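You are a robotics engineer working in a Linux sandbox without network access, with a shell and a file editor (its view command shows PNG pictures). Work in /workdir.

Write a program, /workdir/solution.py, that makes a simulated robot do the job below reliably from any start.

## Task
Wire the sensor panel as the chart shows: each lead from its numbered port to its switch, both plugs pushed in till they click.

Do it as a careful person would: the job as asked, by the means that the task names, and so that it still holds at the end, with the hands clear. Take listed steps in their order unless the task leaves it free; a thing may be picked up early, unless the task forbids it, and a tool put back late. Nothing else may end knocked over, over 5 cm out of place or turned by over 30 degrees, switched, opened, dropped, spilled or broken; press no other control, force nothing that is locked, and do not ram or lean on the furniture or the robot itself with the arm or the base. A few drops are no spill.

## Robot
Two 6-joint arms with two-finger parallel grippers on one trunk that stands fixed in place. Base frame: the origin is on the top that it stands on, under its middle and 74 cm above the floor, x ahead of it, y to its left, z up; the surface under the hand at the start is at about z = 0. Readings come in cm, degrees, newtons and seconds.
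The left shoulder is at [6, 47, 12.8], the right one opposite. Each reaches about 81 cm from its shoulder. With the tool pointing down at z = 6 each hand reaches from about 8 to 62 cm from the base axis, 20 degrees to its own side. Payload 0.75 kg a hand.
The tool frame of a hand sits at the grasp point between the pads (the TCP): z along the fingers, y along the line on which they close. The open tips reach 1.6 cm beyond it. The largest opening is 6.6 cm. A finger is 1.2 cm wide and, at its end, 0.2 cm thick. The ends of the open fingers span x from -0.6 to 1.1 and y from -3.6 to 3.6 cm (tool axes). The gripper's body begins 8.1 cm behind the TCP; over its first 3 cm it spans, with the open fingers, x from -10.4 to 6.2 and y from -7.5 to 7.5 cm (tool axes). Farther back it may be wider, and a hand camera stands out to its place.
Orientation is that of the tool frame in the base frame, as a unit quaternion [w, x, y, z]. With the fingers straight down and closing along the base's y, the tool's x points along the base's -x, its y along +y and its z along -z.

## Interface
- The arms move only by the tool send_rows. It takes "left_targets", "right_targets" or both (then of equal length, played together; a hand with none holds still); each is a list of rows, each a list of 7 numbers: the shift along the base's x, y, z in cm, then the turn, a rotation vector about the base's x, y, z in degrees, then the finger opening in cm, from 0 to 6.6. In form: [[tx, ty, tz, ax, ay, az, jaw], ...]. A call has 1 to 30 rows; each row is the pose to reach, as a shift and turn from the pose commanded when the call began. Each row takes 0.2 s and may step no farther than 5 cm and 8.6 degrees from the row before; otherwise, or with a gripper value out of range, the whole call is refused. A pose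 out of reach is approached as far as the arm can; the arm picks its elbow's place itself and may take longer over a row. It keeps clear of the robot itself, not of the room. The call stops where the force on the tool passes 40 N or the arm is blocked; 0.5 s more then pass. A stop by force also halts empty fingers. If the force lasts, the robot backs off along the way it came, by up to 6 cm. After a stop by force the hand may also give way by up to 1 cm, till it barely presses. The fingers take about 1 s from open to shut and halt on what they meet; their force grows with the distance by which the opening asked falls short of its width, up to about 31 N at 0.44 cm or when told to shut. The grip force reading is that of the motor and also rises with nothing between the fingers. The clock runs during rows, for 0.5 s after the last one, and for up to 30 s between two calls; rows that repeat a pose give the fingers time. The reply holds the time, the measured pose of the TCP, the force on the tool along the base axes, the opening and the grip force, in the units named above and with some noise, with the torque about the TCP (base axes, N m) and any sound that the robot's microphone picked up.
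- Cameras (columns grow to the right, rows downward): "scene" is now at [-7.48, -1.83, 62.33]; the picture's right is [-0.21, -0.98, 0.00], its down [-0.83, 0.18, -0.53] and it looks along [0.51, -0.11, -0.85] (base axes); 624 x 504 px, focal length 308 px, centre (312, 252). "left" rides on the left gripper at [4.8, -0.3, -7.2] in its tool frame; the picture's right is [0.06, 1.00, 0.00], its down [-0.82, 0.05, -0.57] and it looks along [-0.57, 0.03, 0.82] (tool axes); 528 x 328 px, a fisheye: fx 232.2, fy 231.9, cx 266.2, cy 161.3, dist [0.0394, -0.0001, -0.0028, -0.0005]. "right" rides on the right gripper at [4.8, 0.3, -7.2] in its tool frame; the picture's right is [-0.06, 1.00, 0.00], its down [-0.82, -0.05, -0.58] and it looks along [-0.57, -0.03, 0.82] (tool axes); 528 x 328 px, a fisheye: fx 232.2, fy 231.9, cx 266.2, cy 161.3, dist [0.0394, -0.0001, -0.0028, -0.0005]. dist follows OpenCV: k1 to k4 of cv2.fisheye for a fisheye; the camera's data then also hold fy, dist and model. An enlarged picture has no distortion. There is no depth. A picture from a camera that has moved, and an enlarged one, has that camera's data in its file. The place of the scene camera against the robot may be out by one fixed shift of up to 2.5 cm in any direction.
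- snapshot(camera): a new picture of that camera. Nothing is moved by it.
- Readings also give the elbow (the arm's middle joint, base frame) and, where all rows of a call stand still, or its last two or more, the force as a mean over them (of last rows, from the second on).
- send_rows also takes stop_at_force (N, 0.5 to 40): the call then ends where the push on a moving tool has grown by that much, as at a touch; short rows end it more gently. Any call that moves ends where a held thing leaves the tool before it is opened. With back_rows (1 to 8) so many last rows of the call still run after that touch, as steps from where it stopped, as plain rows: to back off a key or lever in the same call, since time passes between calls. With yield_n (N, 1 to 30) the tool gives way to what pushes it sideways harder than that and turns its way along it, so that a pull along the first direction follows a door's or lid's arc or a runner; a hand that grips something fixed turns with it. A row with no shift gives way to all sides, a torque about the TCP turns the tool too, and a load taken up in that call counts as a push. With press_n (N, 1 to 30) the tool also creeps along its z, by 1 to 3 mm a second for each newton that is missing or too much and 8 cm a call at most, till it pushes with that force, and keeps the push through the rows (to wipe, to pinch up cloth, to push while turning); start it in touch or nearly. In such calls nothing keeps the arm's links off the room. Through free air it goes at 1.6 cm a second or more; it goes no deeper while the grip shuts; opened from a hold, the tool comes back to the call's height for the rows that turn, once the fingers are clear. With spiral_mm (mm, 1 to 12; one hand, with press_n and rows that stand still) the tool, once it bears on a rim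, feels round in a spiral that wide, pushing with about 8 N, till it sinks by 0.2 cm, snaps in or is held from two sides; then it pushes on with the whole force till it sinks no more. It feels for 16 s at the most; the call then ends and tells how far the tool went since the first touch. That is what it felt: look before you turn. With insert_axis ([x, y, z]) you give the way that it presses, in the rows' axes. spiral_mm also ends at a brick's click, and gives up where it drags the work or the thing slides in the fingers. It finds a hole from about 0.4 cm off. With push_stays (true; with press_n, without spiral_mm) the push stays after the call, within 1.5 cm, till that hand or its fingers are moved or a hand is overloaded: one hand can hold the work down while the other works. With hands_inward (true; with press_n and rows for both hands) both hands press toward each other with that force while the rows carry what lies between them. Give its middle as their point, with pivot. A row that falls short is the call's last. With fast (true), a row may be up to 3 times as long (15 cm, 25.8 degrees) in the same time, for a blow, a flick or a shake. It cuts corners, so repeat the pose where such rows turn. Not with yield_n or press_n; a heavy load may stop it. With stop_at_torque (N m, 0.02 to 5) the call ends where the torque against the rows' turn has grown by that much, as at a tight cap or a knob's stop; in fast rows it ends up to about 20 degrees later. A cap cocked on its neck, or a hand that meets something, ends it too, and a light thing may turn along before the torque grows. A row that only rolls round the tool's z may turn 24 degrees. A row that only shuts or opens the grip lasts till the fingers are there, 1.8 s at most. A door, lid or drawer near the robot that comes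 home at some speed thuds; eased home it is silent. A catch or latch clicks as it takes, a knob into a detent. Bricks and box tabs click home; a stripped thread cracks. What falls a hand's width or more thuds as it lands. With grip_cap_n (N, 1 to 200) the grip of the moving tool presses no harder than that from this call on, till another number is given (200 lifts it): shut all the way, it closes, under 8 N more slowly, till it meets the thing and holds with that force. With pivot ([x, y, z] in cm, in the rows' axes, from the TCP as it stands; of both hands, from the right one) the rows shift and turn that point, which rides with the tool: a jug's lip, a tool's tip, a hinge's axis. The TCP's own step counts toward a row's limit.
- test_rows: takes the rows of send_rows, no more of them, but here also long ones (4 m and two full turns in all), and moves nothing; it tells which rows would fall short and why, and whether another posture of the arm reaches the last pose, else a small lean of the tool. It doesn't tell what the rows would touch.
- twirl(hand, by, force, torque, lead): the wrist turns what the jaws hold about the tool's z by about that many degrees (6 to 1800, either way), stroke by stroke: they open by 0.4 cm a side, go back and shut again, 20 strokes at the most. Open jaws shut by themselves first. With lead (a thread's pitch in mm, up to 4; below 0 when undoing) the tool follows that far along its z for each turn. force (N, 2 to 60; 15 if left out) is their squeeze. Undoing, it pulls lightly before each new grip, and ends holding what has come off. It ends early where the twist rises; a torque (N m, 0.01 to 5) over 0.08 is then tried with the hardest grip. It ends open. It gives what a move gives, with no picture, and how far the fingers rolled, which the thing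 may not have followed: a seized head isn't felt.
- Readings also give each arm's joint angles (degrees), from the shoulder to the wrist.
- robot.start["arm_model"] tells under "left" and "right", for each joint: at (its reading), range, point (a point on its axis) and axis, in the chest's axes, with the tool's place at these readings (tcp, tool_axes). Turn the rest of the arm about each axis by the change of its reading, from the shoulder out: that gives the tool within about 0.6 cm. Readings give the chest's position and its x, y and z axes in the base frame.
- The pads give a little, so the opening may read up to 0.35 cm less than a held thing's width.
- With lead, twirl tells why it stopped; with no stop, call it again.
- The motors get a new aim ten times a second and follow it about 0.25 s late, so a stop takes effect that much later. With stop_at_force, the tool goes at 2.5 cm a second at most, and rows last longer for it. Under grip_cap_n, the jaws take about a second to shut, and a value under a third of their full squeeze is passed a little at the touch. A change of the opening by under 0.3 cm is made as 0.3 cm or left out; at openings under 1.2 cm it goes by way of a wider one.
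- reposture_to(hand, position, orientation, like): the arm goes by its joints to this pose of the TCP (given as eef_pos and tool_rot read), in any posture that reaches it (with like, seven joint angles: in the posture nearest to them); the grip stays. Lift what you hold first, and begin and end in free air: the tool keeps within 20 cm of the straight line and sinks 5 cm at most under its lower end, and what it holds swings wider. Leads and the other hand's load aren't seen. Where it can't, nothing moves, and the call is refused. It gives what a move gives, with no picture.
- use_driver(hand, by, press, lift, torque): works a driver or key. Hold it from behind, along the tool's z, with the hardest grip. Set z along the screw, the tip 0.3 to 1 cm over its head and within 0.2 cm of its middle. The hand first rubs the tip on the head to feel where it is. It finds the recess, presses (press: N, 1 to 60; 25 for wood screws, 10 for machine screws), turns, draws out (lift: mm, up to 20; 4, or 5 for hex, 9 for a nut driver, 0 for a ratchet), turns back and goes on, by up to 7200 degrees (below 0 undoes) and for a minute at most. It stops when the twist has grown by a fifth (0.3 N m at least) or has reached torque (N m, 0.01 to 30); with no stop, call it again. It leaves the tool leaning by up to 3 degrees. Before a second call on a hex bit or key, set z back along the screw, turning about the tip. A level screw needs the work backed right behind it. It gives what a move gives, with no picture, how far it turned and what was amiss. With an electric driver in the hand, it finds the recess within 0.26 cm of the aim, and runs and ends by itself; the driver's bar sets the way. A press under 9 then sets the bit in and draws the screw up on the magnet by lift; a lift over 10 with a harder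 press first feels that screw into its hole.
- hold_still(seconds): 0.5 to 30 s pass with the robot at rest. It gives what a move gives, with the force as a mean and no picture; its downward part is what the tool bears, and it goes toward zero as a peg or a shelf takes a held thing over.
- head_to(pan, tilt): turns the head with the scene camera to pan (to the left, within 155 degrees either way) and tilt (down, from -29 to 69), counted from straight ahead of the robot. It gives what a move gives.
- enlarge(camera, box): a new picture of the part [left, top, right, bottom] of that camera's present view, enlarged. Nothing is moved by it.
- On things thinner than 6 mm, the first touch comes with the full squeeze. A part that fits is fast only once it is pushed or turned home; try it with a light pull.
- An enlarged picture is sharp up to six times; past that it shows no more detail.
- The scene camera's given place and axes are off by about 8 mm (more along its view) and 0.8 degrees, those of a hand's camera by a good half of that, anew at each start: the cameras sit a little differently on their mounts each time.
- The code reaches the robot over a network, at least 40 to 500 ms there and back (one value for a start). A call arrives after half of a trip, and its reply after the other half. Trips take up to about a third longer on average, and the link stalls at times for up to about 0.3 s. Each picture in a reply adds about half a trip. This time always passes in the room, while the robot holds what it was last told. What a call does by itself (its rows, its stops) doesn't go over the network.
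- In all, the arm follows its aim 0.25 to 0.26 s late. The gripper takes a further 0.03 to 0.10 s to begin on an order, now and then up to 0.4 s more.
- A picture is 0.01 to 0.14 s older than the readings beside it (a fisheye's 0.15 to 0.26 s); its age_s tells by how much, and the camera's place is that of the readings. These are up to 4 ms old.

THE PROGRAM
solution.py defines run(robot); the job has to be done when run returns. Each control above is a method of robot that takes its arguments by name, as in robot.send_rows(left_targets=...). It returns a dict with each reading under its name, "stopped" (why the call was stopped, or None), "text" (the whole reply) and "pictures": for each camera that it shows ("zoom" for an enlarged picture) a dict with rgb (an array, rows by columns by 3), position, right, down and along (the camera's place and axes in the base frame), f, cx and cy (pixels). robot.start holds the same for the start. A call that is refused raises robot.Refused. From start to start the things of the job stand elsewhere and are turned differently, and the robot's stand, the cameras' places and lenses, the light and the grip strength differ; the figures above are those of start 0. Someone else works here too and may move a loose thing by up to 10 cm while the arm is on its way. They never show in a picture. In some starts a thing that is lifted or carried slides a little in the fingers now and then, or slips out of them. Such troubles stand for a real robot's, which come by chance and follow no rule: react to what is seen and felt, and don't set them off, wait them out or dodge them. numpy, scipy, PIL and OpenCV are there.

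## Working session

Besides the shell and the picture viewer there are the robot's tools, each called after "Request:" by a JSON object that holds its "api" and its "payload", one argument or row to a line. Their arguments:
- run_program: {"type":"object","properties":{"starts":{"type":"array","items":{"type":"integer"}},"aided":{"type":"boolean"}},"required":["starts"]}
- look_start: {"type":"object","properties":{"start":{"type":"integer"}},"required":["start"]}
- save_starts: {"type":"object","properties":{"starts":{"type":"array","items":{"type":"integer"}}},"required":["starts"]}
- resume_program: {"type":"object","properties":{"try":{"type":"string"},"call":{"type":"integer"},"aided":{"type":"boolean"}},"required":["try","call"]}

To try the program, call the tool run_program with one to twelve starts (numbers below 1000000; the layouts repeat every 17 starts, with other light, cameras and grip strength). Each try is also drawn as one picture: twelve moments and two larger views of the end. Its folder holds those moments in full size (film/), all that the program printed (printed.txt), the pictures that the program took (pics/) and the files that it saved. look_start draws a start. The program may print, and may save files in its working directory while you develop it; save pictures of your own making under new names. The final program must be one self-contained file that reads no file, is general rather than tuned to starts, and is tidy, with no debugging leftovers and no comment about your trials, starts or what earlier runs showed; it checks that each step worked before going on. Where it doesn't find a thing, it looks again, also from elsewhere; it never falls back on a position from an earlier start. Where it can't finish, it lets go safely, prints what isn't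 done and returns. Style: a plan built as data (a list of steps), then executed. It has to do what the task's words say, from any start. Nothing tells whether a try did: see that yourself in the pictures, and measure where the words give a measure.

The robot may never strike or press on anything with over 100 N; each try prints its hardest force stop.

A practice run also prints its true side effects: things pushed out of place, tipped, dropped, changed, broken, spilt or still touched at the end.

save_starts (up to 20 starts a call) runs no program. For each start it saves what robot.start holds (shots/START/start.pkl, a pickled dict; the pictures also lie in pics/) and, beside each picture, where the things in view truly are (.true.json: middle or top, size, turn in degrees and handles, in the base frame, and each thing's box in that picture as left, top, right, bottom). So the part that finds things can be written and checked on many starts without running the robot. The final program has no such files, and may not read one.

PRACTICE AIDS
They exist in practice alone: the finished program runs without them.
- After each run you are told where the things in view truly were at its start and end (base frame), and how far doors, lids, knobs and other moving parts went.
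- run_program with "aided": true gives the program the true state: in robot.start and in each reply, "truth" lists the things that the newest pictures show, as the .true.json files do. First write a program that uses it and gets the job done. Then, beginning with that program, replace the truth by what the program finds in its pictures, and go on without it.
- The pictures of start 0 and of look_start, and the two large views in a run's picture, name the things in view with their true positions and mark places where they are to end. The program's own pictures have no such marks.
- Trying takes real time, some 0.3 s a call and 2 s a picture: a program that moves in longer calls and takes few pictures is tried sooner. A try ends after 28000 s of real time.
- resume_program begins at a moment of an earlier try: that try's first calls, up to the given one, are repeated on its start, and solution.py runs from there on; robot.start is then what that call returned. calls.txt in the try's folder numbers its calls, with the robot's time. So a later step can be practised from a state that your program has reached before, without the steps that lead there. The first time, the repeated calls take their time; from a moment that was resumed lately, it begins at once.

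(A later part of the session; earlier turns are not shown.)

```bash
cd /workdir && cat src/f_job.py
```

```text
# ---------------------------------------------------------------- the job

class Job:
    """What is known of the bench, and the actions that the plan is made of."""

    def __init__(self, robot):
        self.robot = robot
        self.hands = [Hand(robot, side) for side in SHOULDERS]
        self.scene = self.panel = None
        self.gaze = self.first_gaze = None
        self.scene_shift, self.scene_gains = np.zeros(3), View(robot.start["pictures"]["scene"]).gains()
        self.wiring, self.loose, self.cords, self.first_outs = {}, {}, {}, {}
        self.tugs, self.tried, self.unseated = Counter(), [], set()

    # ------------------------------------------------------------ moving about

    def way(self, hand, p, R):
        return route(hand.side, hand.joints, inverse(hand.side, p, R), self.panel)

    def travel(self, hand, p, R, jaw=None):
        hand.follow(self.way(hand, p, R), jaw)

    def can_reach(self, grasp):
        """Whether the arm gets over a plug and down to it without meeting the robot's body."""
        hand, (p, R) = grasp.hand, grasp.pose(grasp.plug)
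        try:
            return hand.can_follow(self.way(hand, lifted(self.panel, p, TRAVEL_HEIGHT), R) + [inverse(hand.side, p, R)])
        except (Trouble, self.robot.Refused):
            return False

    def rise(self, hand):
        if hand.p[2] < TRAVEL_HEIGHT - 2:
            hand.glide(lifted(self.panel, hand.p, TRAVEL_HEIGHT), hand.R, 2)

    def park(self):
        """Both hands open and out at the sides, where they hide nothing."""
        for hand in sorted(self.hands, key=lambda hand: hand.p[2]):
            home = np.array([24 if self.panel else 30, np.sign(SHOULDERS[hand.side][1]) * 49, 27])
            if hand.flipped:
                self.rise(hand)
                hand.unflip(home, tool(0, 0))
            if length(hand.p - home) > 4 or hand.width < WIDE - 0.5:
                self.rise(hand)
                self.travel(hand, home, tool(0, 0), WIDE)

    def set_down(self, hand):
        """Lower what is in the hand to the top, clear of the panel."""
        hand.relax()
        if hand.p[2] > 3:
            spot = hand.p - np.clip(13 - self.panel.gap(hand.p), 0, None) * self.panel.normal
            if hand.p[2] > TRAVEL_HEIGHT + 3:
                self.travel(hand, np.r_[spot[:2], TRAVEL_HEIGHT], tool(heading_of(spot - SHOULDERS[hand.side]), LEAN / 2))
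            else:
                hand.glide(spot, hand.R)
            hand.glide(np.r_[hand.p[:2], 2.6], hand.R)

    def let_go(self, attempt):
        """After trouble: set down what is in the hand, or at last just open it, and get clear."""
        for hand in self.hands:
            if hand.jaw < 1:
                if hand.width > 0.25 and attempt < 2:
                    self.set_down(hand)
                hand.set_jaw(2.6)
        self.park()

    # ------------------------------------------------------------ looking

    def zoom(self, low, high):
        """An enlarged picture from the head of a box in the room."""
        uv = self.scene.pixel(box_corners(low, high) - self.scene_shift)
        box = np.clip([uv.min(0), uv.max(0)], 0, self.scene.size).ravel()
        reply = self.robot.enlarge(camera="scene", box=[int(b) for b in box])
        return View(reply["pictures"]["zoom"], self.scene_shift, self.scene_gains)

    def turn_head(self, gaze):
        """Look at the bench in one of a few ways."""
        if gaze != self.gaze:
            pan, tilt = [(0, 56), (0, 49), (12, 58), (-12, 58), (0, 63)][gaze % 5]
            self.robot.head_to(pan=pan, tilt=tilt)
            self.gaze, self.scene = gaze, View(self.robot.snapshot(camera="scene")["pictures"]["scene"], gains=self.scene_gains)

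    def calibrate(self, attempt):
        """Find where each hand's camera really sits, by the open fingers in its picture with the bare top behind them."""
        for hand in self.hands:
            shifts, side = [], np.sign(SHOULDERS[hand.side][1])
            for x, y, heading in ((20, 24, 0), (22, 30, -35), (22, 35, 0)):
                self.travel(hand, np.array([x, side * y, TRAVEL_HEIGHT + attempt]), tool(side * (heading - 5 * attempt), 0), WIDE)
                shift, score = hand.find_fingers()
                if score > 0.45 - 0.03 * attempt:
                    shifts.append(shift)
            agreeing = [shift for shift in shifts if sum(length(shift - other) < 0.25 for other in shifts) > 1]
            if not agreeing:
                raise Trouble(f"the {hand.side} fingers can't be made out")
            hand.camera_shift = np.median(agreeing, 0)
            self.park()
        return True

    def read_panel(self, attempt):
        """Find the sockets, and read from the chart which two belong to each lead."""
        self.first_gaze = attempt
        self.turn_head(attempt)
        yellow = cv2.morphologyEx(self.scene.mask("yellow").astype(np.uint8), cv2.MORPH_OPEN, np.ones((3, 3)))
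        count, _, sizes, centres = cv2.connectedComponentsWithStats(yellow)
        if count < 2:
            raise Trouble("the panel's hub isn't in view")
        hub = self.scene.hit(centres[1 + np.argmax(sizes[1:, cv2.CC_STAT_AREA])], 7 * UP)
        found, normal = find_sockets([self.zoom(hub + [-8, a, -4], hub + [6, b, 5]) for a, b in ((-4, 30), (-36, 2))], hub)
        labels = [socket_label(view, centre, normal) for centre, view in found]
        rows = read_chart(self.zoom(hub + [10, -30, -7], hub + [22, 30, 29]), hub + [18, 0, 12])
        colours, ports, switches = zip(*rows)
        ports = match_labels(ports, {k: form for k, (port, form) in enumerate(labels) if port})
        switches = match_labels(switches, {k: form for k, (port, form) in enumerate(labels) if not port})
        self.wiring = {colour: (switch, port) for colour, port, switch in zip(colours, ports, switches)}
        self.panel = Panel(np.array([centre for centre, _ in found]), normal, labels)
        note("wiring", self.wiring, self.panel.sockets[0], heading_of(normal))
        return True

    def measure_panel(self, attempt):
        """Correct the head camera's place by what the hands' cameras see of the panel."""
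        sockets, normal = self.panel.sockets, self.panel.normal
        shifts = []
        for hand in self.hands:
            between = (sockets[1:] + sockets[:-1]) / 2
            middle = between[np.argmin(np.abs(between[:, 1] - (0.12 + 0.06 * attempt) * SHOULDERS[hand.side][1]))]
            R = tool(heading_of(normal), LEAN)
            self.travel(hand, lifted(self.panel, middle - 12 * normal, TRAVEL_HEIGHT + 2), R)
            hand.glide(hand.p - 4 * UP, R)
            view = hand.look(middle + box_corners([0, -11, -2], [0, 11, 2]))
            offsets = [centre - sockets[k] for centre, _, k in sockets_in(view, middle, normal, self.panel.labels) if k is not None]
            if not offsets or length(np.median(offsets, 0)) > 7:
                raise Trouble(f"the {hand.side} hand doesn't see the sockets")
            shifts.append(np.median(offsets, 0))
            self.park()
        shift = np.mean(shifts, 0) * [1, 1, 0]
        note("scene shift", shift, shifts)
        self.scene_shift, self.panel.sockets = self.scene_shift + shift, sockets + shift
        for hand, own in zip(self.hands, shifts):
            hand.panel_shift = own - shift
        return True

    def survey(self, attempt=0):
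        """Find all loose plugs and where the leads lie, and see that the plugged ones are still in."""
        self.park()
        self.turn_head(self.first_gaze + attempt)
        panel = self.panel
        front = panel.sockets[:, 0].max()
        views = [self.zoom([2, a, 0], [front + 4, b, 6]) for a, b in ((-5, 54), (-54, 5))]
        bodies = {k: panel.sockets[k] - np.outer(np.linspace(1.6, 3.6, 8), panel.normal) for k in panel.plugged}
        for k, body in bodies.items():
            shares = [sample(cv2.dilate(view.mask(panel.plugged[k]).astype(np.float32), disc(0.5 * view.scale(body[0]))), view.pixel(body)).mean()
                      for view in views if view.inside(view.pixel(body)).all()]
            if shares and max(shares) < 0.35:
                print(f"The {panel.plugged.pop(k)} plug has come out of its socket.")
                self.unseated.discard(k)
        for colour in self.wiring:
            found, points = [], []
            for view in views:
                taken = np.reshape([view.hit(view.pixel(bodies[k][4]), RADIUS * UP) for k in panel.plugged], (-1, 3))

                def on_top(p):
                    off_mast = np.hypot(np.maximum(p[:, 0], 0), p[:, 1]) > 4.8
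                    return off_mast & (panel.gap(p) > -9) & ~panel.hides(view.position, p)

                found += lying_plugs(view, colour, lambda p: on_top(p) & (cdist(p, taken).min(1, initial=9) > 1.7))
                points.append(cord_points(view, colour, on_top))
            self.cords[colour] = np.unique(np.vstack(points), axis=0)
            ends = []
            for plug in sorted(found, key=lambda plug: -plug.score):
                if plug.score > 0.7 and all(length(plug.at(GRIP) - end.at(GRIP)) > 2 for end in ends):
                    ends.append(plug)
            self.loose[colour] = ends[:sum(k not in panel.plugged for k in self.wiring[colour])]
        if not attempt:
            self.check_seating()
        note("survey", {c[0]: [(*np.round(p.at(GRIP)[:2]).astype(int).tolist(), round(heading_of(p.axis)), round(p.score, 2)) for p in e] for c, e in self.loose.items() if e})
        return True

    def check_seating(self):
        """Look closely whether any plug stands out farther than the others, or than it did when it had just clicked."""
        view, outs = None, {}
        for socket, colour in sorted(self.panel.plugged.items()):
            home = self.panel.seated(socket)
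            if view is None or not view.inside(view.pixel(home.at(np.array([-4, 1.5]))), 30).all():
                view = self.zoom(home.origin - [6, 17, 1], home.origin + [4, 2.5, 1])
            seen = fit_plug(view, colour, home)
            if seen.score > 0.4:
                outs[socket] = (home.origin - view.hit(view.pixel(seen.origin), home.origin)) @ home.axis
        usual = np.median([0, *outs.values()])
        changes = {socket: out - self.first_outs.setdefault(socket, out) for socket, out in outs.items()}
        self.unseated = {socket for socket, out in outs.items()
                         if out - usual > (0.08 if changes[socket] - np.median([0, *changes.values()]) > 0.12 else 0.2)}
        note("  seat", " ".join(f"{k}:{outs[k]:.2f}({changes[k]:.2f})" for k in outs), self.unseated)

    def ends(self, colour, socket):
        """The end of a lead that goes into this socket, and its other end; a hidden one has no score."""
        panel, cord = self.panel, self.cords[colour]
        other = sum(self.wiring[colour]) - socket
        ends = list(self.loose[colour])
        if other in panel.plugged:
            ends.append(panel.seated(other))
        if not ends or not len(cord):
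            raise Trouble(f"no {colour} plug is in view")
        if len(ends) == 1:
            arc = np.nan_to_num(trace(cord, ends[0].at(GRIP)), posinf=0)
            last, before = (cord[np.argsort(np.abs(arc - arc.max() + k))[:8]].mean(0) for k in (0, 3))
            ends.insert(0, lying(last, heading_of(last - before)))
        if other not in panel.plugged:
            ends.sort(key=lambda end: end.origin[1] * (socket - other))
        return ends

    def other_leads(self, colour, fixed=False):
        """Points of the other leads, or only of those that are plugged in."""
        others = set(self.panel.plugged.values() if fixed else self.cords) - {colour}
        return np.vstack([np.zeros((0, 2))] + [self.cords[other] for other in others])

    def failures(self, grasp):
        """What speaks against a grasp because the same hand has just tried about there in vain."""
        return 6 * sum(hand is grasp.hand and length(place - grasp.plug.at(GRIP)) < 3 for hand, place in self.tried)

    def look_at_held(self, hand, colour, held, also=()):
        """The held plug's pose in the hand, and the view that shows it."""
        if hand.width < 1:
            raise Trouble(f"the {colour} plug has slipped out")
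        guess = hand.in_room(held)
        view = hand.look([guess.at(-3.6), guess.at(TIP + 0.3), *also])
        held = hand.in_hand(fit_plug(view, colour, guess, held=True))
        note("   held", held.origin, held.axis, round(held.score, 2), "w", hand.width)
        return held, view

    # ------------------------------------------------------------ handling

    def hover(self, grasp):
        """Bring the open hand over a plug; gives the view from there."""
        hand, plug = grasp.hand, grasp.plug
        p, R = grasp.pose(plug)
        self.tried.append((hand, plug.at(GRIP)))
        self.travel(hand, lifted(self.panel, p, max(TRAVEL_HEIGHT, p[2] + 7)), R, WIDE)
        hand.glide(lifted(self.panel, p, p[2] + 6.3), R)
        hand.learn_sag()
        return hand.look(plug.at(GRIP) + box_corners([-4.5, -4.5, 0], [4.5, 4.5, 0]))

    def pick(self, colour, grasp, wary=False):
        """Take a plug from the top or out of a socket and lift it; gives its pose in the hand. If wary, a crossed one is left."""
        def possible(other):
            p, R = other.pose(seen)
            q = inverse(hand.side, p, R)
            return leeway(q) > 0 and grasp_room(panel, p - shift, R, other.opening()) > 0.3 and hand.can_follow([q])

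        hand, plug, panel = grasp.hand, grasp.plug, self.panel
        note("pick", colour, hand.side, grasp.skew, grasp.lean, grasp.roll, round(grasp.cost, 1), "gap", round(panel.gap(plug.at(GRIP)), 1))
        view = self.hover(grasp)
        found = lying_plugs(view, colour, lambda points: np.linalg.norm(points - plug.at(GRIP), axis=1) < 4.5, plug.origin[2])
        if not found or found[0].score < 0.5:
            raise Trouble(f"the {colour} plug isn't where it was")
        seen = fit_plug(view, colour, found[0])
        shift = (seen.at(GRIP) - plug.at(GRIP)) * [1, 1, 0]
        note("   seen", seen.origin, round(heading_of(seen.axis)), round(pitch_of(seen.axis)), round(found[0].score, 2), round(seen.score, 2), "shift", shift)
        if length(shift) > 4 or level(heading_of(seen.axis)) @ plug.axis < 0.9:
            raise Trouble(f"the {colour} plug has moved")
        if not possible(grasp):
            alike = (other for other in grasps(panel, hand, seen, shift) if abs(other.skew - grasp.skew) < 35)
            grasp = next(filter(possible, islice(alike, 10)), None)
            if grasp is None:
                raise Trouble(f"the {colour} plug is out of reach")
            note("   regrasp", grasp.skew, grasp.lean, grasp.roll)
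        p, R = grasp.pose(seen)
        hand.prepare(p, R, p - approach(panel, p, R, 1))
        hand.place(approach(panel, p - shift, R, 2.8) + shift, R, max(grasp.opening(), 4.0), share=1)
        view = hand.look([seen.at(s) + side * across(seen.axis)[0] for s in (-4.5, 2.5) for side in (-2, 2)])
< truncated lines 269-348 >
....side, goal, turned, 3.0)
            if cost == np.inf or abs(inverse(hand.side, goal, turned)[5] - inverse(hand.side, p, R)[5]) > 120:
                return np.inf, None
            return cost + min(grasp_cost(panel, taker, comes) for taker in self.hands), (goal, turned)

        hand, panel, start, end = grasp.hand, self.panel, grasp.plug.at(GRIP), stuck.at(GRIP)
        litter, fixed = self.other_leads(colour), self.other_leads(colour, fixed=True)
        (p, R), ways = grasp.pose(grasp.plug), []
        for x, y in product(range(9, 38, 2), range(-41, 42, 2)):
            middle = np.array([x, y, RADIUS])
            drawn = length(end - middle) - place
            if 4 < drawn < 24 and length(middle - far_end) < slack and panel.gap(middle) > 7 and not in_the_way(fixed, start, middle):
                comes = lying(end - drawn * unit(end - middle), heading_of(end - middle))
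                turned = about(2, wrap(heading_of(end - middle) - heading_of(end - start))) @ R
                cost = ((drawn - 11) / 6) ** 2 + crowding(litter, comes) + 0.3 * max(10 - panel.gap(comes.origin), 0)
                cost += max(length(end - far_end) - length(comes.origin - far_end), 0) / 4 + 1.5 * in_the_way(litter, start, middle)
                ways.append((cost, p + middle - start + UP, turned, comes))
        return cheapest(ways, work_out)

    def plan_tug(self, colour, ends):
        """The grasp of a cord and the pose to draw it to that best free one of its ends, rather the first; or None."""
        def work_out(grasp, *details):
            cost, pose = self.tug_goal(colour, *details, grasp) if self.can_reach(grasp) else (np.inf, None)
            return cost, (grasp, pose)

        cord, litter, ways = self.cords[colour], self.other_leads(colour), []
        for extra, (stuck, other) in ((0, ends), (2, ends[::-1])):
            arc, back = trace(cord, stuck.at(GRIP)), trace(cord, other.at(GRIP))
            for place in range(5, 31, 2) if stuck.origin[2] < 3 else ():
                piece = cord_at(cord, arc, place)
                slack = np.inf if other.origin[2] < 3 else (back[np.abs(arc - place) < 0.8] + 2).min(initial=LEAD_SPAN - place)
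                for heading, hand in product((0, 180), self.hands) if piece and slack > HANGING else ():
                    turned = lying(piece.at(GRIP), heading_of(piece.axis) + heading)
                    for grasp in islice(grasps(self.panel, hand, turned, radius=CORD), 1):
                        cost = extra + abs(place - 7) / 4 + cramp(hand.side, *grasp.pose(turned)) / 2 + crowding(litter, turned)
                        ways.append((cost + grasp.cost + self.failures(grasp), grasp, stuck, other.at(GRIP), place, slack))
        return cheapest(sorted(ways, key=lambda way: way[0])[:20], work_out)[1]

    def tug(self, colour, grasp, pose):
        """Take a piece of cord and draw it along the top to a pose."""
        hand, piece, panel = grasp.hand, grasp.plug, self.panel
        note("tug", colour, piece.at(GRIP), round(heading_of(piece.axis)), hand.side, grasp.skew, grasp.lean, grasp.roll, "gap", round(panel.gap(piece.at(GRIP)), 1), "to", pose[0])
        goal, turned = pose
        piece = find_cord(self.hover(grasp), colour, piece, 4.5)
        shift = piece.origin - grasp.plug.origin
        p, R = grasp.pose(piece)
        hand.prepare(p, R, -UP)
        hand.place(approach(panel, p - shift, R, 2.8) + shift, R, max(grasp.opening(), 4.0), share=1)
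        view = hand.look(piece.at(GRIP) + box_corners([-3, -3, 0], [3, 3, 0]))
        piece = find_cord(view, colour, piece, 2)
        p, R = grasp.pose(piece)
        note("   cord", shift, piece.origin - grasp.plug.origin)
        hand.place(approach(panel, p, R, 1.8), R, best_hold(view, colour, piece, grasp)[1])
        hand.touch_down(approach(panel, p, R, 0.8), R)
        hand.set_jaw(0)
        note("   shut", hand.width, hand.p - p)
        if hand.width < 0.2:
            raise Trouble(f"the fingers missed the {colour} cord")
        if panel.gap(hand.p) < 7:
            hand.glide(lifted(panel, hand.p, hand.p[2] + 0.6), R, 1)
        hand.glide(hand.p + 0.4 * (goal - hand.p) + 0.6 * UP, R)
        hand.glide(goal, turned, 1)
        hand.set_jaw(2.4)
        self.rise(hand)

    def find_socket(self, hand, colour, held, socket, roll):
        """Look along the held plug for the socket, told by its label or else by its place."""
        panel, normal = self.panel, self.panel.normal
        centre = panel.sockets[socket] + hand.panel_shift
        spacing = np.sort(np.linalg.norm(panel.sockets - panel.sockets[socket], axis=1))[1]
        for aside in (0, -1.2, 1.2, -2.2, 2.2):
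            p, R = pose_for(held, Plug(centre - (TIP + 4) * normal - 0.9 * UP + aside * panel.left, normal), roll)
            hand.prepare(p, R, normal)
            hand.place(p, R, share=1)
            held, view = self.look_at_held(hand, colour, held, [centre + 4.3 * UP])
            for seen, facing, label in sockets_in(view, centre, normal, panel.labels):
                near = np.all(np.abs((seen - centre) @ np.c_[normal, panel.left, UP]) < [3, 0.45 * spacing, 2])
                if label == socket or (label is None and near):
                    return held, seen, facing
                if label is not None:
                    centre = seen + panel.sockets[socket] - panel.sockets[label]
        raise Trouble("the socket isn't where it was expected")

    def line_up(self, hand, colour, held, centre, facing, roll):
        """Bring the pin close before the hole; gives the pose at which it would touch."""
        R, doubts = pose_for(held, Plug(centre, facing), roll)[1], 0
        for step, (gap, drop) in enumerate([(2.2, 0.7), (0.9, 0), (0.4, 0), (0.3, 0), (0.3, 0), (0.3, 0)]):
            hand.place(centre - gap * facing - drop * UP - R @ held.at(TIP), R)
            seen, view = self.look_at_held(hand, colour, held, [centre + 2 * UP])
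            if drop:
                holes = view.hit(view.pixel(find_holes(view, centre)), centre, facing)
                *ring, score = fit_ring(view, min(holes, key=lambda hole: length(hole - centre), default=centre), facing, 2)
            else:
                *ring, score = fit_ring(view, centre, facing, 0.01, (0, 181))
            if min(seen.score, score) < 0.35:
                note("   ring doubt", round(score, 2))
                doubts += 1
                if doubts > 1:
                    raise Trouble("the pin or the socket can't be seen well")
                continue
            held, (centre, facing) = seen, ring
            if drop:
                R = pose_for(held, Plug(centre, facing), roll)[1]
            miss = centre - hand.in_room(held).at(TIP)
            aside = miss - (miss @ facing) * facing
            touch = hand.p + aside + (miss @ facing) * self.panel.normal
            note("   ring", centre, round(heading_of(facing), 1), round(pitch_of(facing), 1), round(score, 2), "miss", round(miss @ facing, 2), aside)
            if step >= 2 and length(aside) < 0.03 + 0.02 * step:
                break
        return held, centre, touch, R

    def push_home(self, hand, held, touch, R):
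        """Push straight in with a growing force; tells whether the plug clicked home."""
        normal, clicks = self.panel.normal, hand.clicks
        hand.glide(touch, R, 0.15)
        offset, steer = hand.sag + hand.way * BAND / 2, np.zeros(6)
        for force in range(2, 25, 2):
            depth = (hand.p - touch) @ normal
            if hand.clicks > clicks or (force > 8 and depth < 0.15):
                break
            line = inverse(hand.side, touch + depth * normal, R)
            steer -= 0.3 * (hand.joints - line)
            load = joint_torques(hand.side, line, held.at(GRIP), force * normal) / STIFFNESS
            aim = inverse(hand.side, touch + (depth + 0.2) * normal, R) + offset + load + steer
            try:
                hand.play([(hand.aim + aim) / 2, aim, aim])
            except Trouble:
                break
            note("   push", force, hand.p - touch, turn_vector(hand.R @ R.T), hand.clicks > clicks)
        hand.relax()
        return hand.clicks > clicks

    def insert(self, hand, colour, held, socket, roll, whole):
        """Carry a held plug to its socket and push it home; whole tells that its lead is to be lifted out first."""
        panel = self.panel
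        note("insert", colour, socket, hand.side, roll)
        centre = panel.sockets[socket] + hand.panel_shift
        p, R = pose_for(held, Plug(centre - (TIP + 5) * panel.normal, panel.normal), roll)
        (self.lift_out if whole else self.travel)(hand, lifted(panel, p, TRAVEL_HEIGHT), R)
        hand.glide(p, R)
        hand.learn_sag()
        held, centre, facing = self.find_socket(hand, colour, held, socket, roll)
        for _ in range(3):
            held, centre, touch, R = self.line_up(hand, colour, held, centre, facing, roll)
            if self.push_home(hand, held, touch, R):
                panel.plugged[socket] = colour
                self.first_outs.pop(socket, None)
                hand.set_jaw(2.1)
                hand.glide(hand.p - 3 * hand.R[:, 2], hand.R, 1)
                self.rise(hand)
                return
            hand.glide(touch - 2 * panel.normal, R, 0.5)
            held = self.look_at_held(hand, colour, held)[0]
        raise Trouble(f"the {colour} plug didn't click in")

    # ------------------------------------------------------------ the step for one plug

    def entry(self, hand, sockets, held=None):
        """Cost, roll and socket of this hand's best way into one of these sockets, rather into the first."""
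        ways = [(*best_entry(self.panel, hand, socket, held), socket) for socket in sockets]
        return min((cost + DETOUR / 2 * rank, roll, socket) for rank, (cost, roll, socket) in enumerate(ways))

    def choose_grasp(self, colour, ends, sockets):
        """The best grasp of one of these ends, or None; a hand that can't go on to a socket counts as a detour."""
        def cost(grasp):
            return grasp.cost + (detours[grasp.hand] if abs(grasp.lean - LEAN) < 10 else DETOUR)

        detours = {hand: min(self.entry(hand, sockets)[0], DETOUR) for hand in self.hands}
        choices = [grasp for hand, end in product(self.hands, ends) for grasp in islice(grasps(self.panel, hand, end), 8)]
        for grasp in choices:
            grasp.cost += min(crowding(self.other_leads(colour), grasp.plug), 8) + self.failures(grasp)
        return next(filter(self.can_reach, sorted(choices, key=cost)[:12]), None)

    def reseat(self, colour, socket):
        """Draw a plug that isn't home out of its socket and push it in anew."""
        print(f"The {colour} plug isn't home in its socket.")
        panel = self.panel
        del panel.plugged[socket]
        try:
            grasp = self.choose_grasp(colour, [panel.seated(socket)], [socket])
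            if not grasp:
                raise Trouble(f"the {colour} plug can't be taken in its socket")
            held = self.pick(colour, grasp)
        except Trouble:
            panel.plugged[socket] = colour
            raise
        self.unseated.discard(socket)
        self.insert(grasp.hand, colour, held, socket, best_entry(panel, grasp.hand, socket, held)[1], False)

    def plug_in(self, attempt, colour, socket):
        """Bring one end of a lead into its socket, or else to a better place to start from."""
        panel = self.panel
        self.survey(attempt // 3)
        if socket in self.unseated:
            self.reseat(colour, socket)
        if socket in panel.plugged:
            return True
        plug, other = self.ends(colour, socket)
        sockets = [socket] + [k for k in self.wiring[colour] if k != socket and k not in panel.plugged]
        grasp = self.choose_grasp(colour, [end for end in (plug, other) if end.score], sockets)
        if grasp and grasp.plug is other:
            plug, other = other, plug
        if not grasp or grasp.cost > FAIR + 5 * self.tugs[colour]:
            self.tugs[colour] += 1
            tug = self.plan_tug(colour, (plug, other))
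            if tug:
                self.tug(colour, *tug)
                return False
        if not grasp:
            raise Trouble(f"the {colour} lead can't be taken where it lies")
        hand, taker = grasp.hand, min(self.hands, key=lambda hand: self.entry(hand, sockets))
        held = self.pick(colour, grasp, wary=self.tugs[colour] < 2)
        cost, roll, target = self.entry(hand, sockets, held)
        if held.score and hand.width < 1.45 and cost < DETOUR and well_held(held):
            self.insert(hand, colour, held, target, roll, whole=len(sockets) > 1)
        else:
            self.lay_down(hand, colour, held, plug, other, taker)
        return socket in panel.plugged

    def open_sockets(self):
        return [(colour, socket) for colour, pair in self.wiring.items() for socket in pair
                if socket not in self.panel.plugged or socket in self.unseated]


# ---------------------------------------------------------------- the plan

FIRST_STEPS = [(Job.calibrate,), (Job.read_panel,), (Job.measure_panel,), (Job.survey,)]


def wiring_steps(job):
    """Lead by lead, the one nearest to the panel first: its switch, then its port; at last a check."""
    def distance(item):
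        return np.mean([job.panel.gap(end.origin) for end in job.loose[item[0]]] or 0)

    return [(Job.plug_in, *item) for item in sorted(job.open_sockets(), key=distance)] + [(Job.survey,)]


def execute(job, plan, attempts=8):
    """Do each step till it reports that it is done; gives the steps that never did."""
    failed = []
    for step in plan:
        action, *arguments = step
        for attempt in range(attempts):
            note("==", action.__name__, *arguments, attempt)
            try:
                if action(job, attempt, *arguments):
                    break
            except (Trouble, job.robot.Refused) as trouble:
                print(f"{action.__name__}: {trouble}")
                note("!!", trouble)
                recover(job)
        else:
            failed.append(step)
    return failed


def recover(job):
    for attempt in range(4):
        try:
            return job.let_go(attempt)
        except (Trouble, job.robot.Refused) as trouble:
            print(f"let_go: {trouble}")
            note("!!", trouble)


def run(robot):
    job = Job(robot)
    for step in FIRST_STEPS:
        if execute(job, [step]):
            print(f"Nothing is wired: {step[0].__name__} failed.")
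            return
    for _ in range(3):
        if job.open_sockets():
            execute(job, wiring_steps(job))
    recover(job)
    for colour, socket in job.open_sockets():
        print(f"Not done: the {colour} lead isn't in socket {socket + 1} from the left.")
    if not job.open_sockets():
        print("All leads are plugged in as the chart shows.")
```

```bash
cd /workdir && cat src/a_geom.py src/b_arm.py src/d_hand.py
```

```text
"""Wire the sensor panel as its chart shows.

The head camera reads the chart and finds sockets and plugs; each hand's own
camera then guides the grasp and the way into the socket. Lengths are in cm,
angles in degrees, forces in N.
"""
import re
from collections import Counter
from dataclasses import dataclass
from itertools import islice, product

import cv2
import numpy as np
from scipy import ndimage
from scipy.optimize import least_squares, linear_sum_assignment
from scipy.sparse.csgraph import dijkstra
from scipy.spatial.distance import cdist
from scipy.spatial.transform import Rotation

UP = np.array([0.0, 0.0, 1.0])


class Trouble(Exception):
    """An attempt went wrong in a way that a fresh look may mend."""


# ---------------------------------------------------------------- geometry

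def unit(v):
    v = np.asarray(v, float)
    return v / np.linalg.norm(v, axis=-1, keepdims=True)


def length(v):
    return float(np.linalg.norm(v))


def wrap(angle):
    return (angle + 180) % 360 - 180


def turn(vector):
    return Rotation.from_rotvec(np.asarray(vector, float), degrees=True).as_matrix()


def turn_vector(R):
    return Rotation.from_matrix(R).as_rotvec(degrees=True)


def about(axis, angle):
    c, s = np.cos(np.radians(angle)), np.sin(np.radians(angle))
    i, j = (axis + 1) % 3, (axis + 2) % 3
    R = np.eye(3)
    R[i, i], R[i, j], R[j, i], R[j, j] = c, -s, s, c
    return R


def level(heading):
    a = np.radians(heading)
    return np.stack([np.cos(a), np.sin(a), 0 * a], -1)


def heading_of(d):
    return float(np.degrees(np.arctan2(d[1], d[0])))


def pitch_of(d):
    return float(np.degrees(np.arcsin(d[2])))


def across(d):
    """The level direction to the left of d, and the one above it."""
    left = unit(np.cross(UP, d))
    return left, np.cross(d, left)


def aligning(a, b):
    """The shortest turn that takes direction a to direction b."""
    axis = np.cross(a, b)
    return turn(axis * np.degrees(np.arctan2(length(axis), a @ b)) / max(length(axis), 1e-9))


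def tool(heading, lean, roll=0.0):
    """Fingers down, leaning toward the heading and rolled about it."""
    return about(2, heading) @ about(0, roll) @ about(1, 180 - lean)


def box_corners(low, high):
    return np.array(list(product(*zip(low, high))), float)


# ---------------------------------------------------------------- the arm and what is in its way

SHOULDERS = {"left": np.array([6.0, 47.0, 12.8]), "right": np.array([6.0, -47.0, 12.8])}
UPPER_ARM, FOREARM, HAND, KINK, WIDE = 30.594, 30.0, 19.97, 11.31, 6.6
LIMITS = np.array([[-170, -98, 46, -120, 15, -165], [170, 66, 168, 120, 120, 165]])


def forward(side, q):
    swing = about(2, q[0])
    forearm = swing @ about(1, q[1] + q[2])
    R = forearm @ about(2, q[3]) @ about(1, q[4]) @ about(2, q[5])
    elbow = SHOULDERS[side] + UPPER_ARM * (swing @ about(1, q[1] + KINK))[:, 2]
    return elbow + FOREARM * forearm[:, 2] + HAND * R[:, 2], R


def arm_joints(side, wrist):
    """The first three joints for a place of the wrist; straight toward it where it is too far."""
    w = wrist - SHOULDERS[side]
    d = np.clip(length(w), 5, UPPER_ARM + FOREARM - 1e-3)
    upper, fore = np.degrees(np.arccos([(d * d + UPPER_ARM ** 2 - FOREARM ** 2) / (2 * d * UPPER_ARM),
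                                        (d * d + FOREARM ** 2 - UPPER_ARM ** 2) / (2 * d * FOREARM)]))
    return np.array([heading_of(w), 90 - pitch_of(unit(w)) - upper - KINK, upper + fore + KINK])


def inverse(side, p, R):
    q = arm_joints(side, p - HAND * R[:, 2])
    M = (about(2, q[0]) @ about(1, q[1] + q[2])).T @ R
    return np.r_[q, np.degrees([np.arctan2(M[1, 2], M[0, 2]), np.arccos(M[2, 2]), np.arctan2(M[2, 1], -M[2, 0])])]


def leeway(q):
    """How far the joints are from their nearest limit."""
    return min((q - LIMITS[0]).min(), (LIMITS[1] - q).min())


def cramp(side, p, R):
    """How much too close the wrist comes to its own shoulder's axis to work with ease."""
    return max(22 - length((p - HAND * R[:, 2] - SHOULDERS[side])[:2]), 0)


def joint_torques(side, q, point, force):
    """What the joints must give, in N m, to push with a force at a point of the tool's frame."""
    def place(joints):
        p, R = forward(side, joints)
        return p + R @ point

    return np.array([(place(q + k) - place(q)) @ force for k in 0.01 * np.eye(6)]) / np.radians(0.01) / 100


def block(low, high):
    """Points at most 2 cm apart that fill a box."""
    return list(product(*(np.linspace(a, b, int((b - a) / 2) + 2) for a, b in zip(low, high))))


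GRIPPER_BODY = np.array(block([-2.3, -7.6, -10.6], [2.8, 7.6, -8]) + block([-11, -2.4, -14.5], [-4, 2.4, -9.5])
                        + block([3.8, -1.2, -9.7], [6.2, 1.2, -7]) + block([-3, -3, -23], [3, 3, -11]))
FINGER = np.array([(x, y, z) for z, y, xs in [(1.6, 0.2, (-0.22, 0.8)), (0.6, 0.55, (-0.4, 0.95)), (-0.4, 1.0, (-0.6, 1.1)),
                                              (-2, 1.7, (-1.1, 1.5)), (-4, 2.55, (-1.8, 1.9)), (-6, 2.7, (-2.4, 2.4))] for x in xs])
POSTS = [((0, 0), 5.0, 4.0), ((0, 0), 3.0, 70.0)] + [(s[:2], r, h) for s in SHOULDERS.values() for r, h in ((11.3, 15.0), (7.5, 22.0))]


def gripper_points(p, R, opening):
    """Points of the gripper's body, of its fingers and of the gap between them."""
    finger = FINGER + [0, opening / 2, 0]
    return p + np.vstack([GRIPPER_BODY, *(finger * [1, side, 1] for side in (-1, -0.35, 0.35, 1))]) @ R.T


class Panel:
    """The row of sockets from left to right, what is plugged in, and the room that all of it takes."""

    def __init__(self, sockets, normal, labels):
        self.sockets, self.normal, self.labels = sockets, normal, labels
        self.left = across(normal)[0]
        self.plugged = {}

    def local(self, points):
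        """Depth behind the face, place to the left of the first socket, and height."""
        return (points - self.sockets[0] * [1, 1, 0]) @ np.array([self.normal, self.left, UP]).T

    def gap(self, points):
        return -self.local(points)[..., 0]

    def seated(self, socket):
        """The pose of a plug that is home in a socket."""
        return Plug(self.sockets[socket] - COLLAR * self.normal, self.normal)

    def hides(self, camera, points):
        """Whether the panel's boxes stand between the camera and these points."""
        eye, far = self.local(camera), self.local(points)
        crossing = eye + (far - eye) * (eye[0] / (eye[0] - far[:, :1]))
        end = self.local(self.sockets[-1])[1]
        return (far[:, 0] > 0) & (crossing[:, 2] > 0.9) & (crossing[:, 1] < 3.4) & (crossing[:, 1] > end - 3.4)

    def clearance(self, points):
        """The least distance from these points to the panel, its chart, its plugs and the robot's posts."""
        places = self.local(self.sockets)[:, 1]
        boxes = [([0, places[-1] - 2.7, 2.2], [5, 2.7, 10.7]), ([1, places[-1] - 2, 2.2], [5, 2, 12.7]),
                 ([3.5, places[-1] - 6.5, 0], [5, 6.5, 13.5]), ([6, places[-1] - 8, 0], [60, 4, 40])]
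        boxes += [([-4.6, places[k] - 0.6, 4.2], [0, places[k] + 0.6, 5.6]) for k in self.plugged]
        low, high = np.moveaxis(np.array(boxes), 1, 0)
        local = self.local(points)[:, None]
        outside = np.linalg.norm(np.maximum(np.maximum(low - local, local - high), 0), axis=-1).min()
        return min([outside] + [np.maximum(np.linalg.norm(points[:, :2] - centre, axis=1) - radius, points[:, 2] - top).min()
                                for centre, radius, top in POSTS])


BOWS = np.array([[0, 0, 0], [-4, 0, 3], [0, 0, 7], [-8, 0, 6], [6, 0, 4], [-6, 0, 0], [-12, 0, 12], [10, 0, 10], [0, 0, 18],
                 [0, 7, 5], [0, -7, 5], [-12, 0, 0]])


def route(side, start, end, panel):
    """Joint rows through free air: the wrist goes straight or in a bow, and turns evenly, early or late."""
    def room(q):
        p, R = forward(side, q)
        return -9 if p[2] < lowest or leeway(q) < least else panel.clearance(gripper_points(p, R, WIDE)) if panel else 9

    poses = forward(side, start), forward(side, end)
    a, b = (p - HAND * R[:, 2] for p, R in poses)
    lowest, least = min(8, *(p[2] - 1 for p, _ in poses)), min(-6, leeway(start) - 2, leeway(end) - 2)
    count = int(max(length(b - a) / 2.8, np.abs(end - start).max() / 6, 2))
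    for wanted, pace, bow in product((2, 0.5), (0, 0.3, -0.3), BOWS):
        wanted = min(wanted, room(start) - 0.3, room(end) - 0.3)
        path = [np.r_[arm_joints(side, a + t * (b - a) + np.sin(np.pi * t) * bow), start[3:] + (t + pace * np.sin(np.pi * t)) * (end - start)[3:]]
                for t in np.arange(1, count + 1) / count]
        if all(room(q) > wanted for q in path[:-1]):
            return path
    raise Trouble("no free way for the arm")
# ---------------------------------------------------------------- one hand

BAND = np.array([0.5, 1.8, 1.1, 0.5, 0.6, 0.5])  # How far each joint's aim can move before friction lets it follow.
STIFFNESS = np.array([1.1, 2.5, 4.1, 0.45, 1.25, 0.18])  # N m for each degree that a joint lags.
MOST_SAG = np.array([2, 3, 3, 6, 4, 6])


class Hand:
    """An arm with soft joints: each rests at its aim, less its sag and the slack of its friction."""

    def __init__(self, robot, side):
        self.robot, self.side, self.clicks = robot, side, 0
        self.read(robot.start)
        self.aim, self.jaw = self.joints, min(self.width, WIDE)
        self.sag, self.slack, self.way = np.zeros(6), np.zeros(6), np.ones(6)
        self.lens = robot.start["pictures"][side]
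        view = View(self.lens)
        self.mount, self.camera_axes = (view.position - self.p) @ self.R, self.R.T @ view.axes
        self.gains = view.gains()
        self.camera_shift = np.zeros(3)
        self.panel_shift = np.zeros(3)

    def read(self, reply):
        self.p = np.array(reply[f"{self.side}_eef_pos"], float)
        self.R = Rotation.from_quat(np.roll(reply[f"{self.side}_tool_rot"], -1)).as_matrix()
        self.width, self.force = reply[f"{self.side}_gripper_width"], reply[f"{self.side}_force"]
        self.joints, self.flipped = inverse(self.side, self.p, self.R), reply[f"{self.side}_joint angles"][5] < 0
        self.clicks += len(re.findall("^heard.*snap", reply["text"], re.M))

    def targets(self, aims):
        """Joint aims as the argument of a call; the turn is counted on past half a circle."""
        origin, turned = forward(self.side, self.aim)
        rows, spin = [], np.zeros(3)
        for q in aims:
            p, R = forward(self.side, q)
            short = turn_vector(R @ turned.T)
            spin = short if short @ spin > -90 ** 2 else short - 360 * unit(short)
            rows.append(np.r_[p - origin, spin, self.jaw].tolist())
        return {f"{self.side}_targets": rows}

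    def can_follow(self, path):
        aims = [q + self.sag for q in path[::-(len(path) // 30 + 1)][::-1]]
        return "fall short" not in self.robot.test_rows(**self.targets(aims))["text"]

    def play(self, aims, jaw=None):
        """Send joint aims as rows; a stop is raised as Trouble."""
        self.jaw = self.jaw if jaw is None else jaw
        rows = []
        for last, q in zip([self.aim, *aims], aims):
            (a, Ra), (b, Rb) = forward(self.side, last), forward(self.side, q)
            parts = int(max(length(b - a) / 4.2, length(turn_vector(Rb @ Ra.T)) / 7.5)) + 1
            rows += list(np.linspace(last, q, parts + 1)[1:])
        while rows:
            count = 30 if all(length(row[3:6]) < 170 for row in self.targets(rows[:30])[f"{self.side}_targets"]) else 22
            part, rows = rows[:count], rows[count:]
            reply = self.robot.send_rows(**self.targets(part))
            for q in part:
                self.slack, self.aim = np.clip(self.slack + q - self.aim, -BAND / 2, BAND / 2), q
            self.read(reply)
            if reply["stopped"] or "out of reach" in reply["text"]:
                self.aim, self.slack = self.joints, np.zeros(6)
                raise Trouble(reply["stopped"] or f"the {self.side} arm fell short")

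    def set_jaw(self, jaw):
        self.play([self.aim], jaw)

    def learn_sag(self, share=1.0):
        self.sag = np.clip(self.sag + share * (self.aim - self.slack - self.joints - self.sag), -MOST_SAG, MOST_SAG)

    def follow(self, path, jaw=None):
        """Go along joint rows through free air."""
        self.play([q + self.sag for q in path + path[-1:]], jaw)
        self.learn_sag()

    def sweep(self, path):
        """Go along joint rows with a gentle start and stop, so that what hangs from the hand swings little."""
        path = np.array([self.joints, *path])
        places = (1 - np.cos(np.linspace(0, np.pi, 30)[1:])) / 2 * (len(path) - 1)
        self.follow(list(np.transpose([np.interp(places, range(len(path)), joint) for joint in path.T])))

    def glide(self, p, R, step=1.5, jaw=None):
        """Go straight to a pose."""
        count = int(length(p - self.p) / step) + 1
        spin = turn_vector(R @ self.R.T)
        path = [inverse(self.side, self.p + t * (p - self.p), turn(t * spin) @ self.R) for t in np.arange(1, count + 1) / count]
        if np.abs(np.diff([self.joints] + path, axis=0)).max() > 60 or min(q[4] for q in path) < min(5, self.joints[4] - 1):
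            raise Trouble("the wrist would have to turn over")
        going = path[-1] - self.joints
        slack = np.where(np.abs(going) > 0.15, np.sign(going) * BAND / 2, self.slack)
        self.play([q + self.sag + slack for q in path + path[-1:]], jaw)

    def prepare(self, p, R, direction):
        """Have each joint settle from the side on which it will go on along this direction."""
        self.way = np.where(inverse(self.side, p + 0.3 * direction, R) > inverse(self.side, p, R), 1, -1)

    def place(self, p, R, jaw=None, share=0.5):
        """Come to rest exactly at a pose in free air, each joint from its prepared side."""
        goal = inverse(self.side, p, R)
        aim = goal + self.sag + self.way * BAND / 2
        behind = aim - self.way * (BAND + 0.4) * ((goal - self.joints) * self.way < 0.3 + BAND / 2 - self.way * self.slack)
        count = int(np.abs(behind - self.aim).max() / 2.5) + 1
        self.play([*np.linspace(self.aim, behind, count + 1)[1:], *(behind + t * (aim - behind) for t in (0, 0.45, 0.8, 1, 1))], jaw)
        self.learn_sag(share)
        note("   place", self.p - p, turn_vector(self.R @ R.T), "sag", self.sag)

    def unflip(self, p, R):
        """Go to a pose high in free air, and bring a wrist that has bent over backward round again."""
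        orientation, like = np.roll(Rotation.from_matrix(R).as_quat(), 1), np.insert(inverse(self.side, p, R), 2, 0)
        self.read(self.robot.reposture_to(hand=self.side, position=p.tolist(), orientation=orientation.tolist(), like=like.tolist()))
        self.aim, self.sag, self.slack = self.joints, np.zeros(6), np.zeros(6)

    def relax(self):
        """Take the push out of the arm."""
        self.play(list(np.linspace(self.aim, self.joints + self.sag, 5)[1:]))

    def look(self, points, margin=12):
        """An enlarged picture from the hand's camera that takes in these points."""
        local = ((np.reshape(points, (-1, 3)) - self.p) @ self.R - self.mount - self.camera_shift) @ self.camera_axes
        angle = np.arccos(unit(local)[:, 2])
        radius = angle * np.polyval([*self.lens["dist"][::-1], 1], angle ** 2)
        uv = unit(local[:, :2]) * radius[:, None] * self.lens["f"] + [self.lens["cx"], self.lens["cy"]]
        size = np.array(self.lens["rgb"].shape[1::-1])
        half = np.clip(np.ptp(uv, axis=0).max() / 2 + margin, 45, size.min() / 2 - 4)
        middle = np.clip((uv.min(0) + uv.max(0)) / 2, half, size - half)
        reply = self.robot.enlarge(camera=self.side, box=[int(b) for b in np.r_[middle - half, middle + half]])
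        return View(reply["pictures"]["zoom"], self.R @ self.camera_shift, self.gains)

    def find_fingers(self):
        """The shift of the camera that the open fingers show, and how well they fit their picture."""
        view = self.look(self.p + box_corners([-0.6, -3.3, -0.4], [0.8, 3.3, 1.6]) @ self.R.T, 25)
        shift, score = fit_fingers(view, self.p, self.R, self.width)
        note("calibrate", self.side, shift, score)
        return self.camera_shift + shift, score

    def touch_down(self, p, R):
        """Go to a pose just over the top, then on down till the fingertips rest on it, even as they shut."""
        def sink(depth):
            self.play([inverse(self.side, p - depth * UP, R) + self.sag + self.slack] * 2)
            note("   touch", depth, self.p[2] - p[2] + depth, self.force[2])
            return self.p[2] - p[2] + depth, self.force[2]

        self.glide(p, R, 0.5)
        least_lag, least_force = self.p[2] - p[2], self.force[2]
        for depth in np.arange(0.2, 2.1, 0.2):
            lag, force = sink(depth)
            if lag > min(least_lag + 0.45, 0.8) or force > 22 or (lag > least_lag + 0.15 and force > least_force + 4):
                break
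            least_lag, least_force = min(lag, least_lag), min(force, least_force)
        sink(depth + self.width / 2 * abs(R[2, 1]))

    def in_hand(self, plug):
        return Plug((plug.origin - self.p) @ self.R, plug.axis @ self.R, plug.score)

    def in_room(self, held):
        return Plug(self.p + self.R @ held.origin, self.R @ held.axis, held.score)
```

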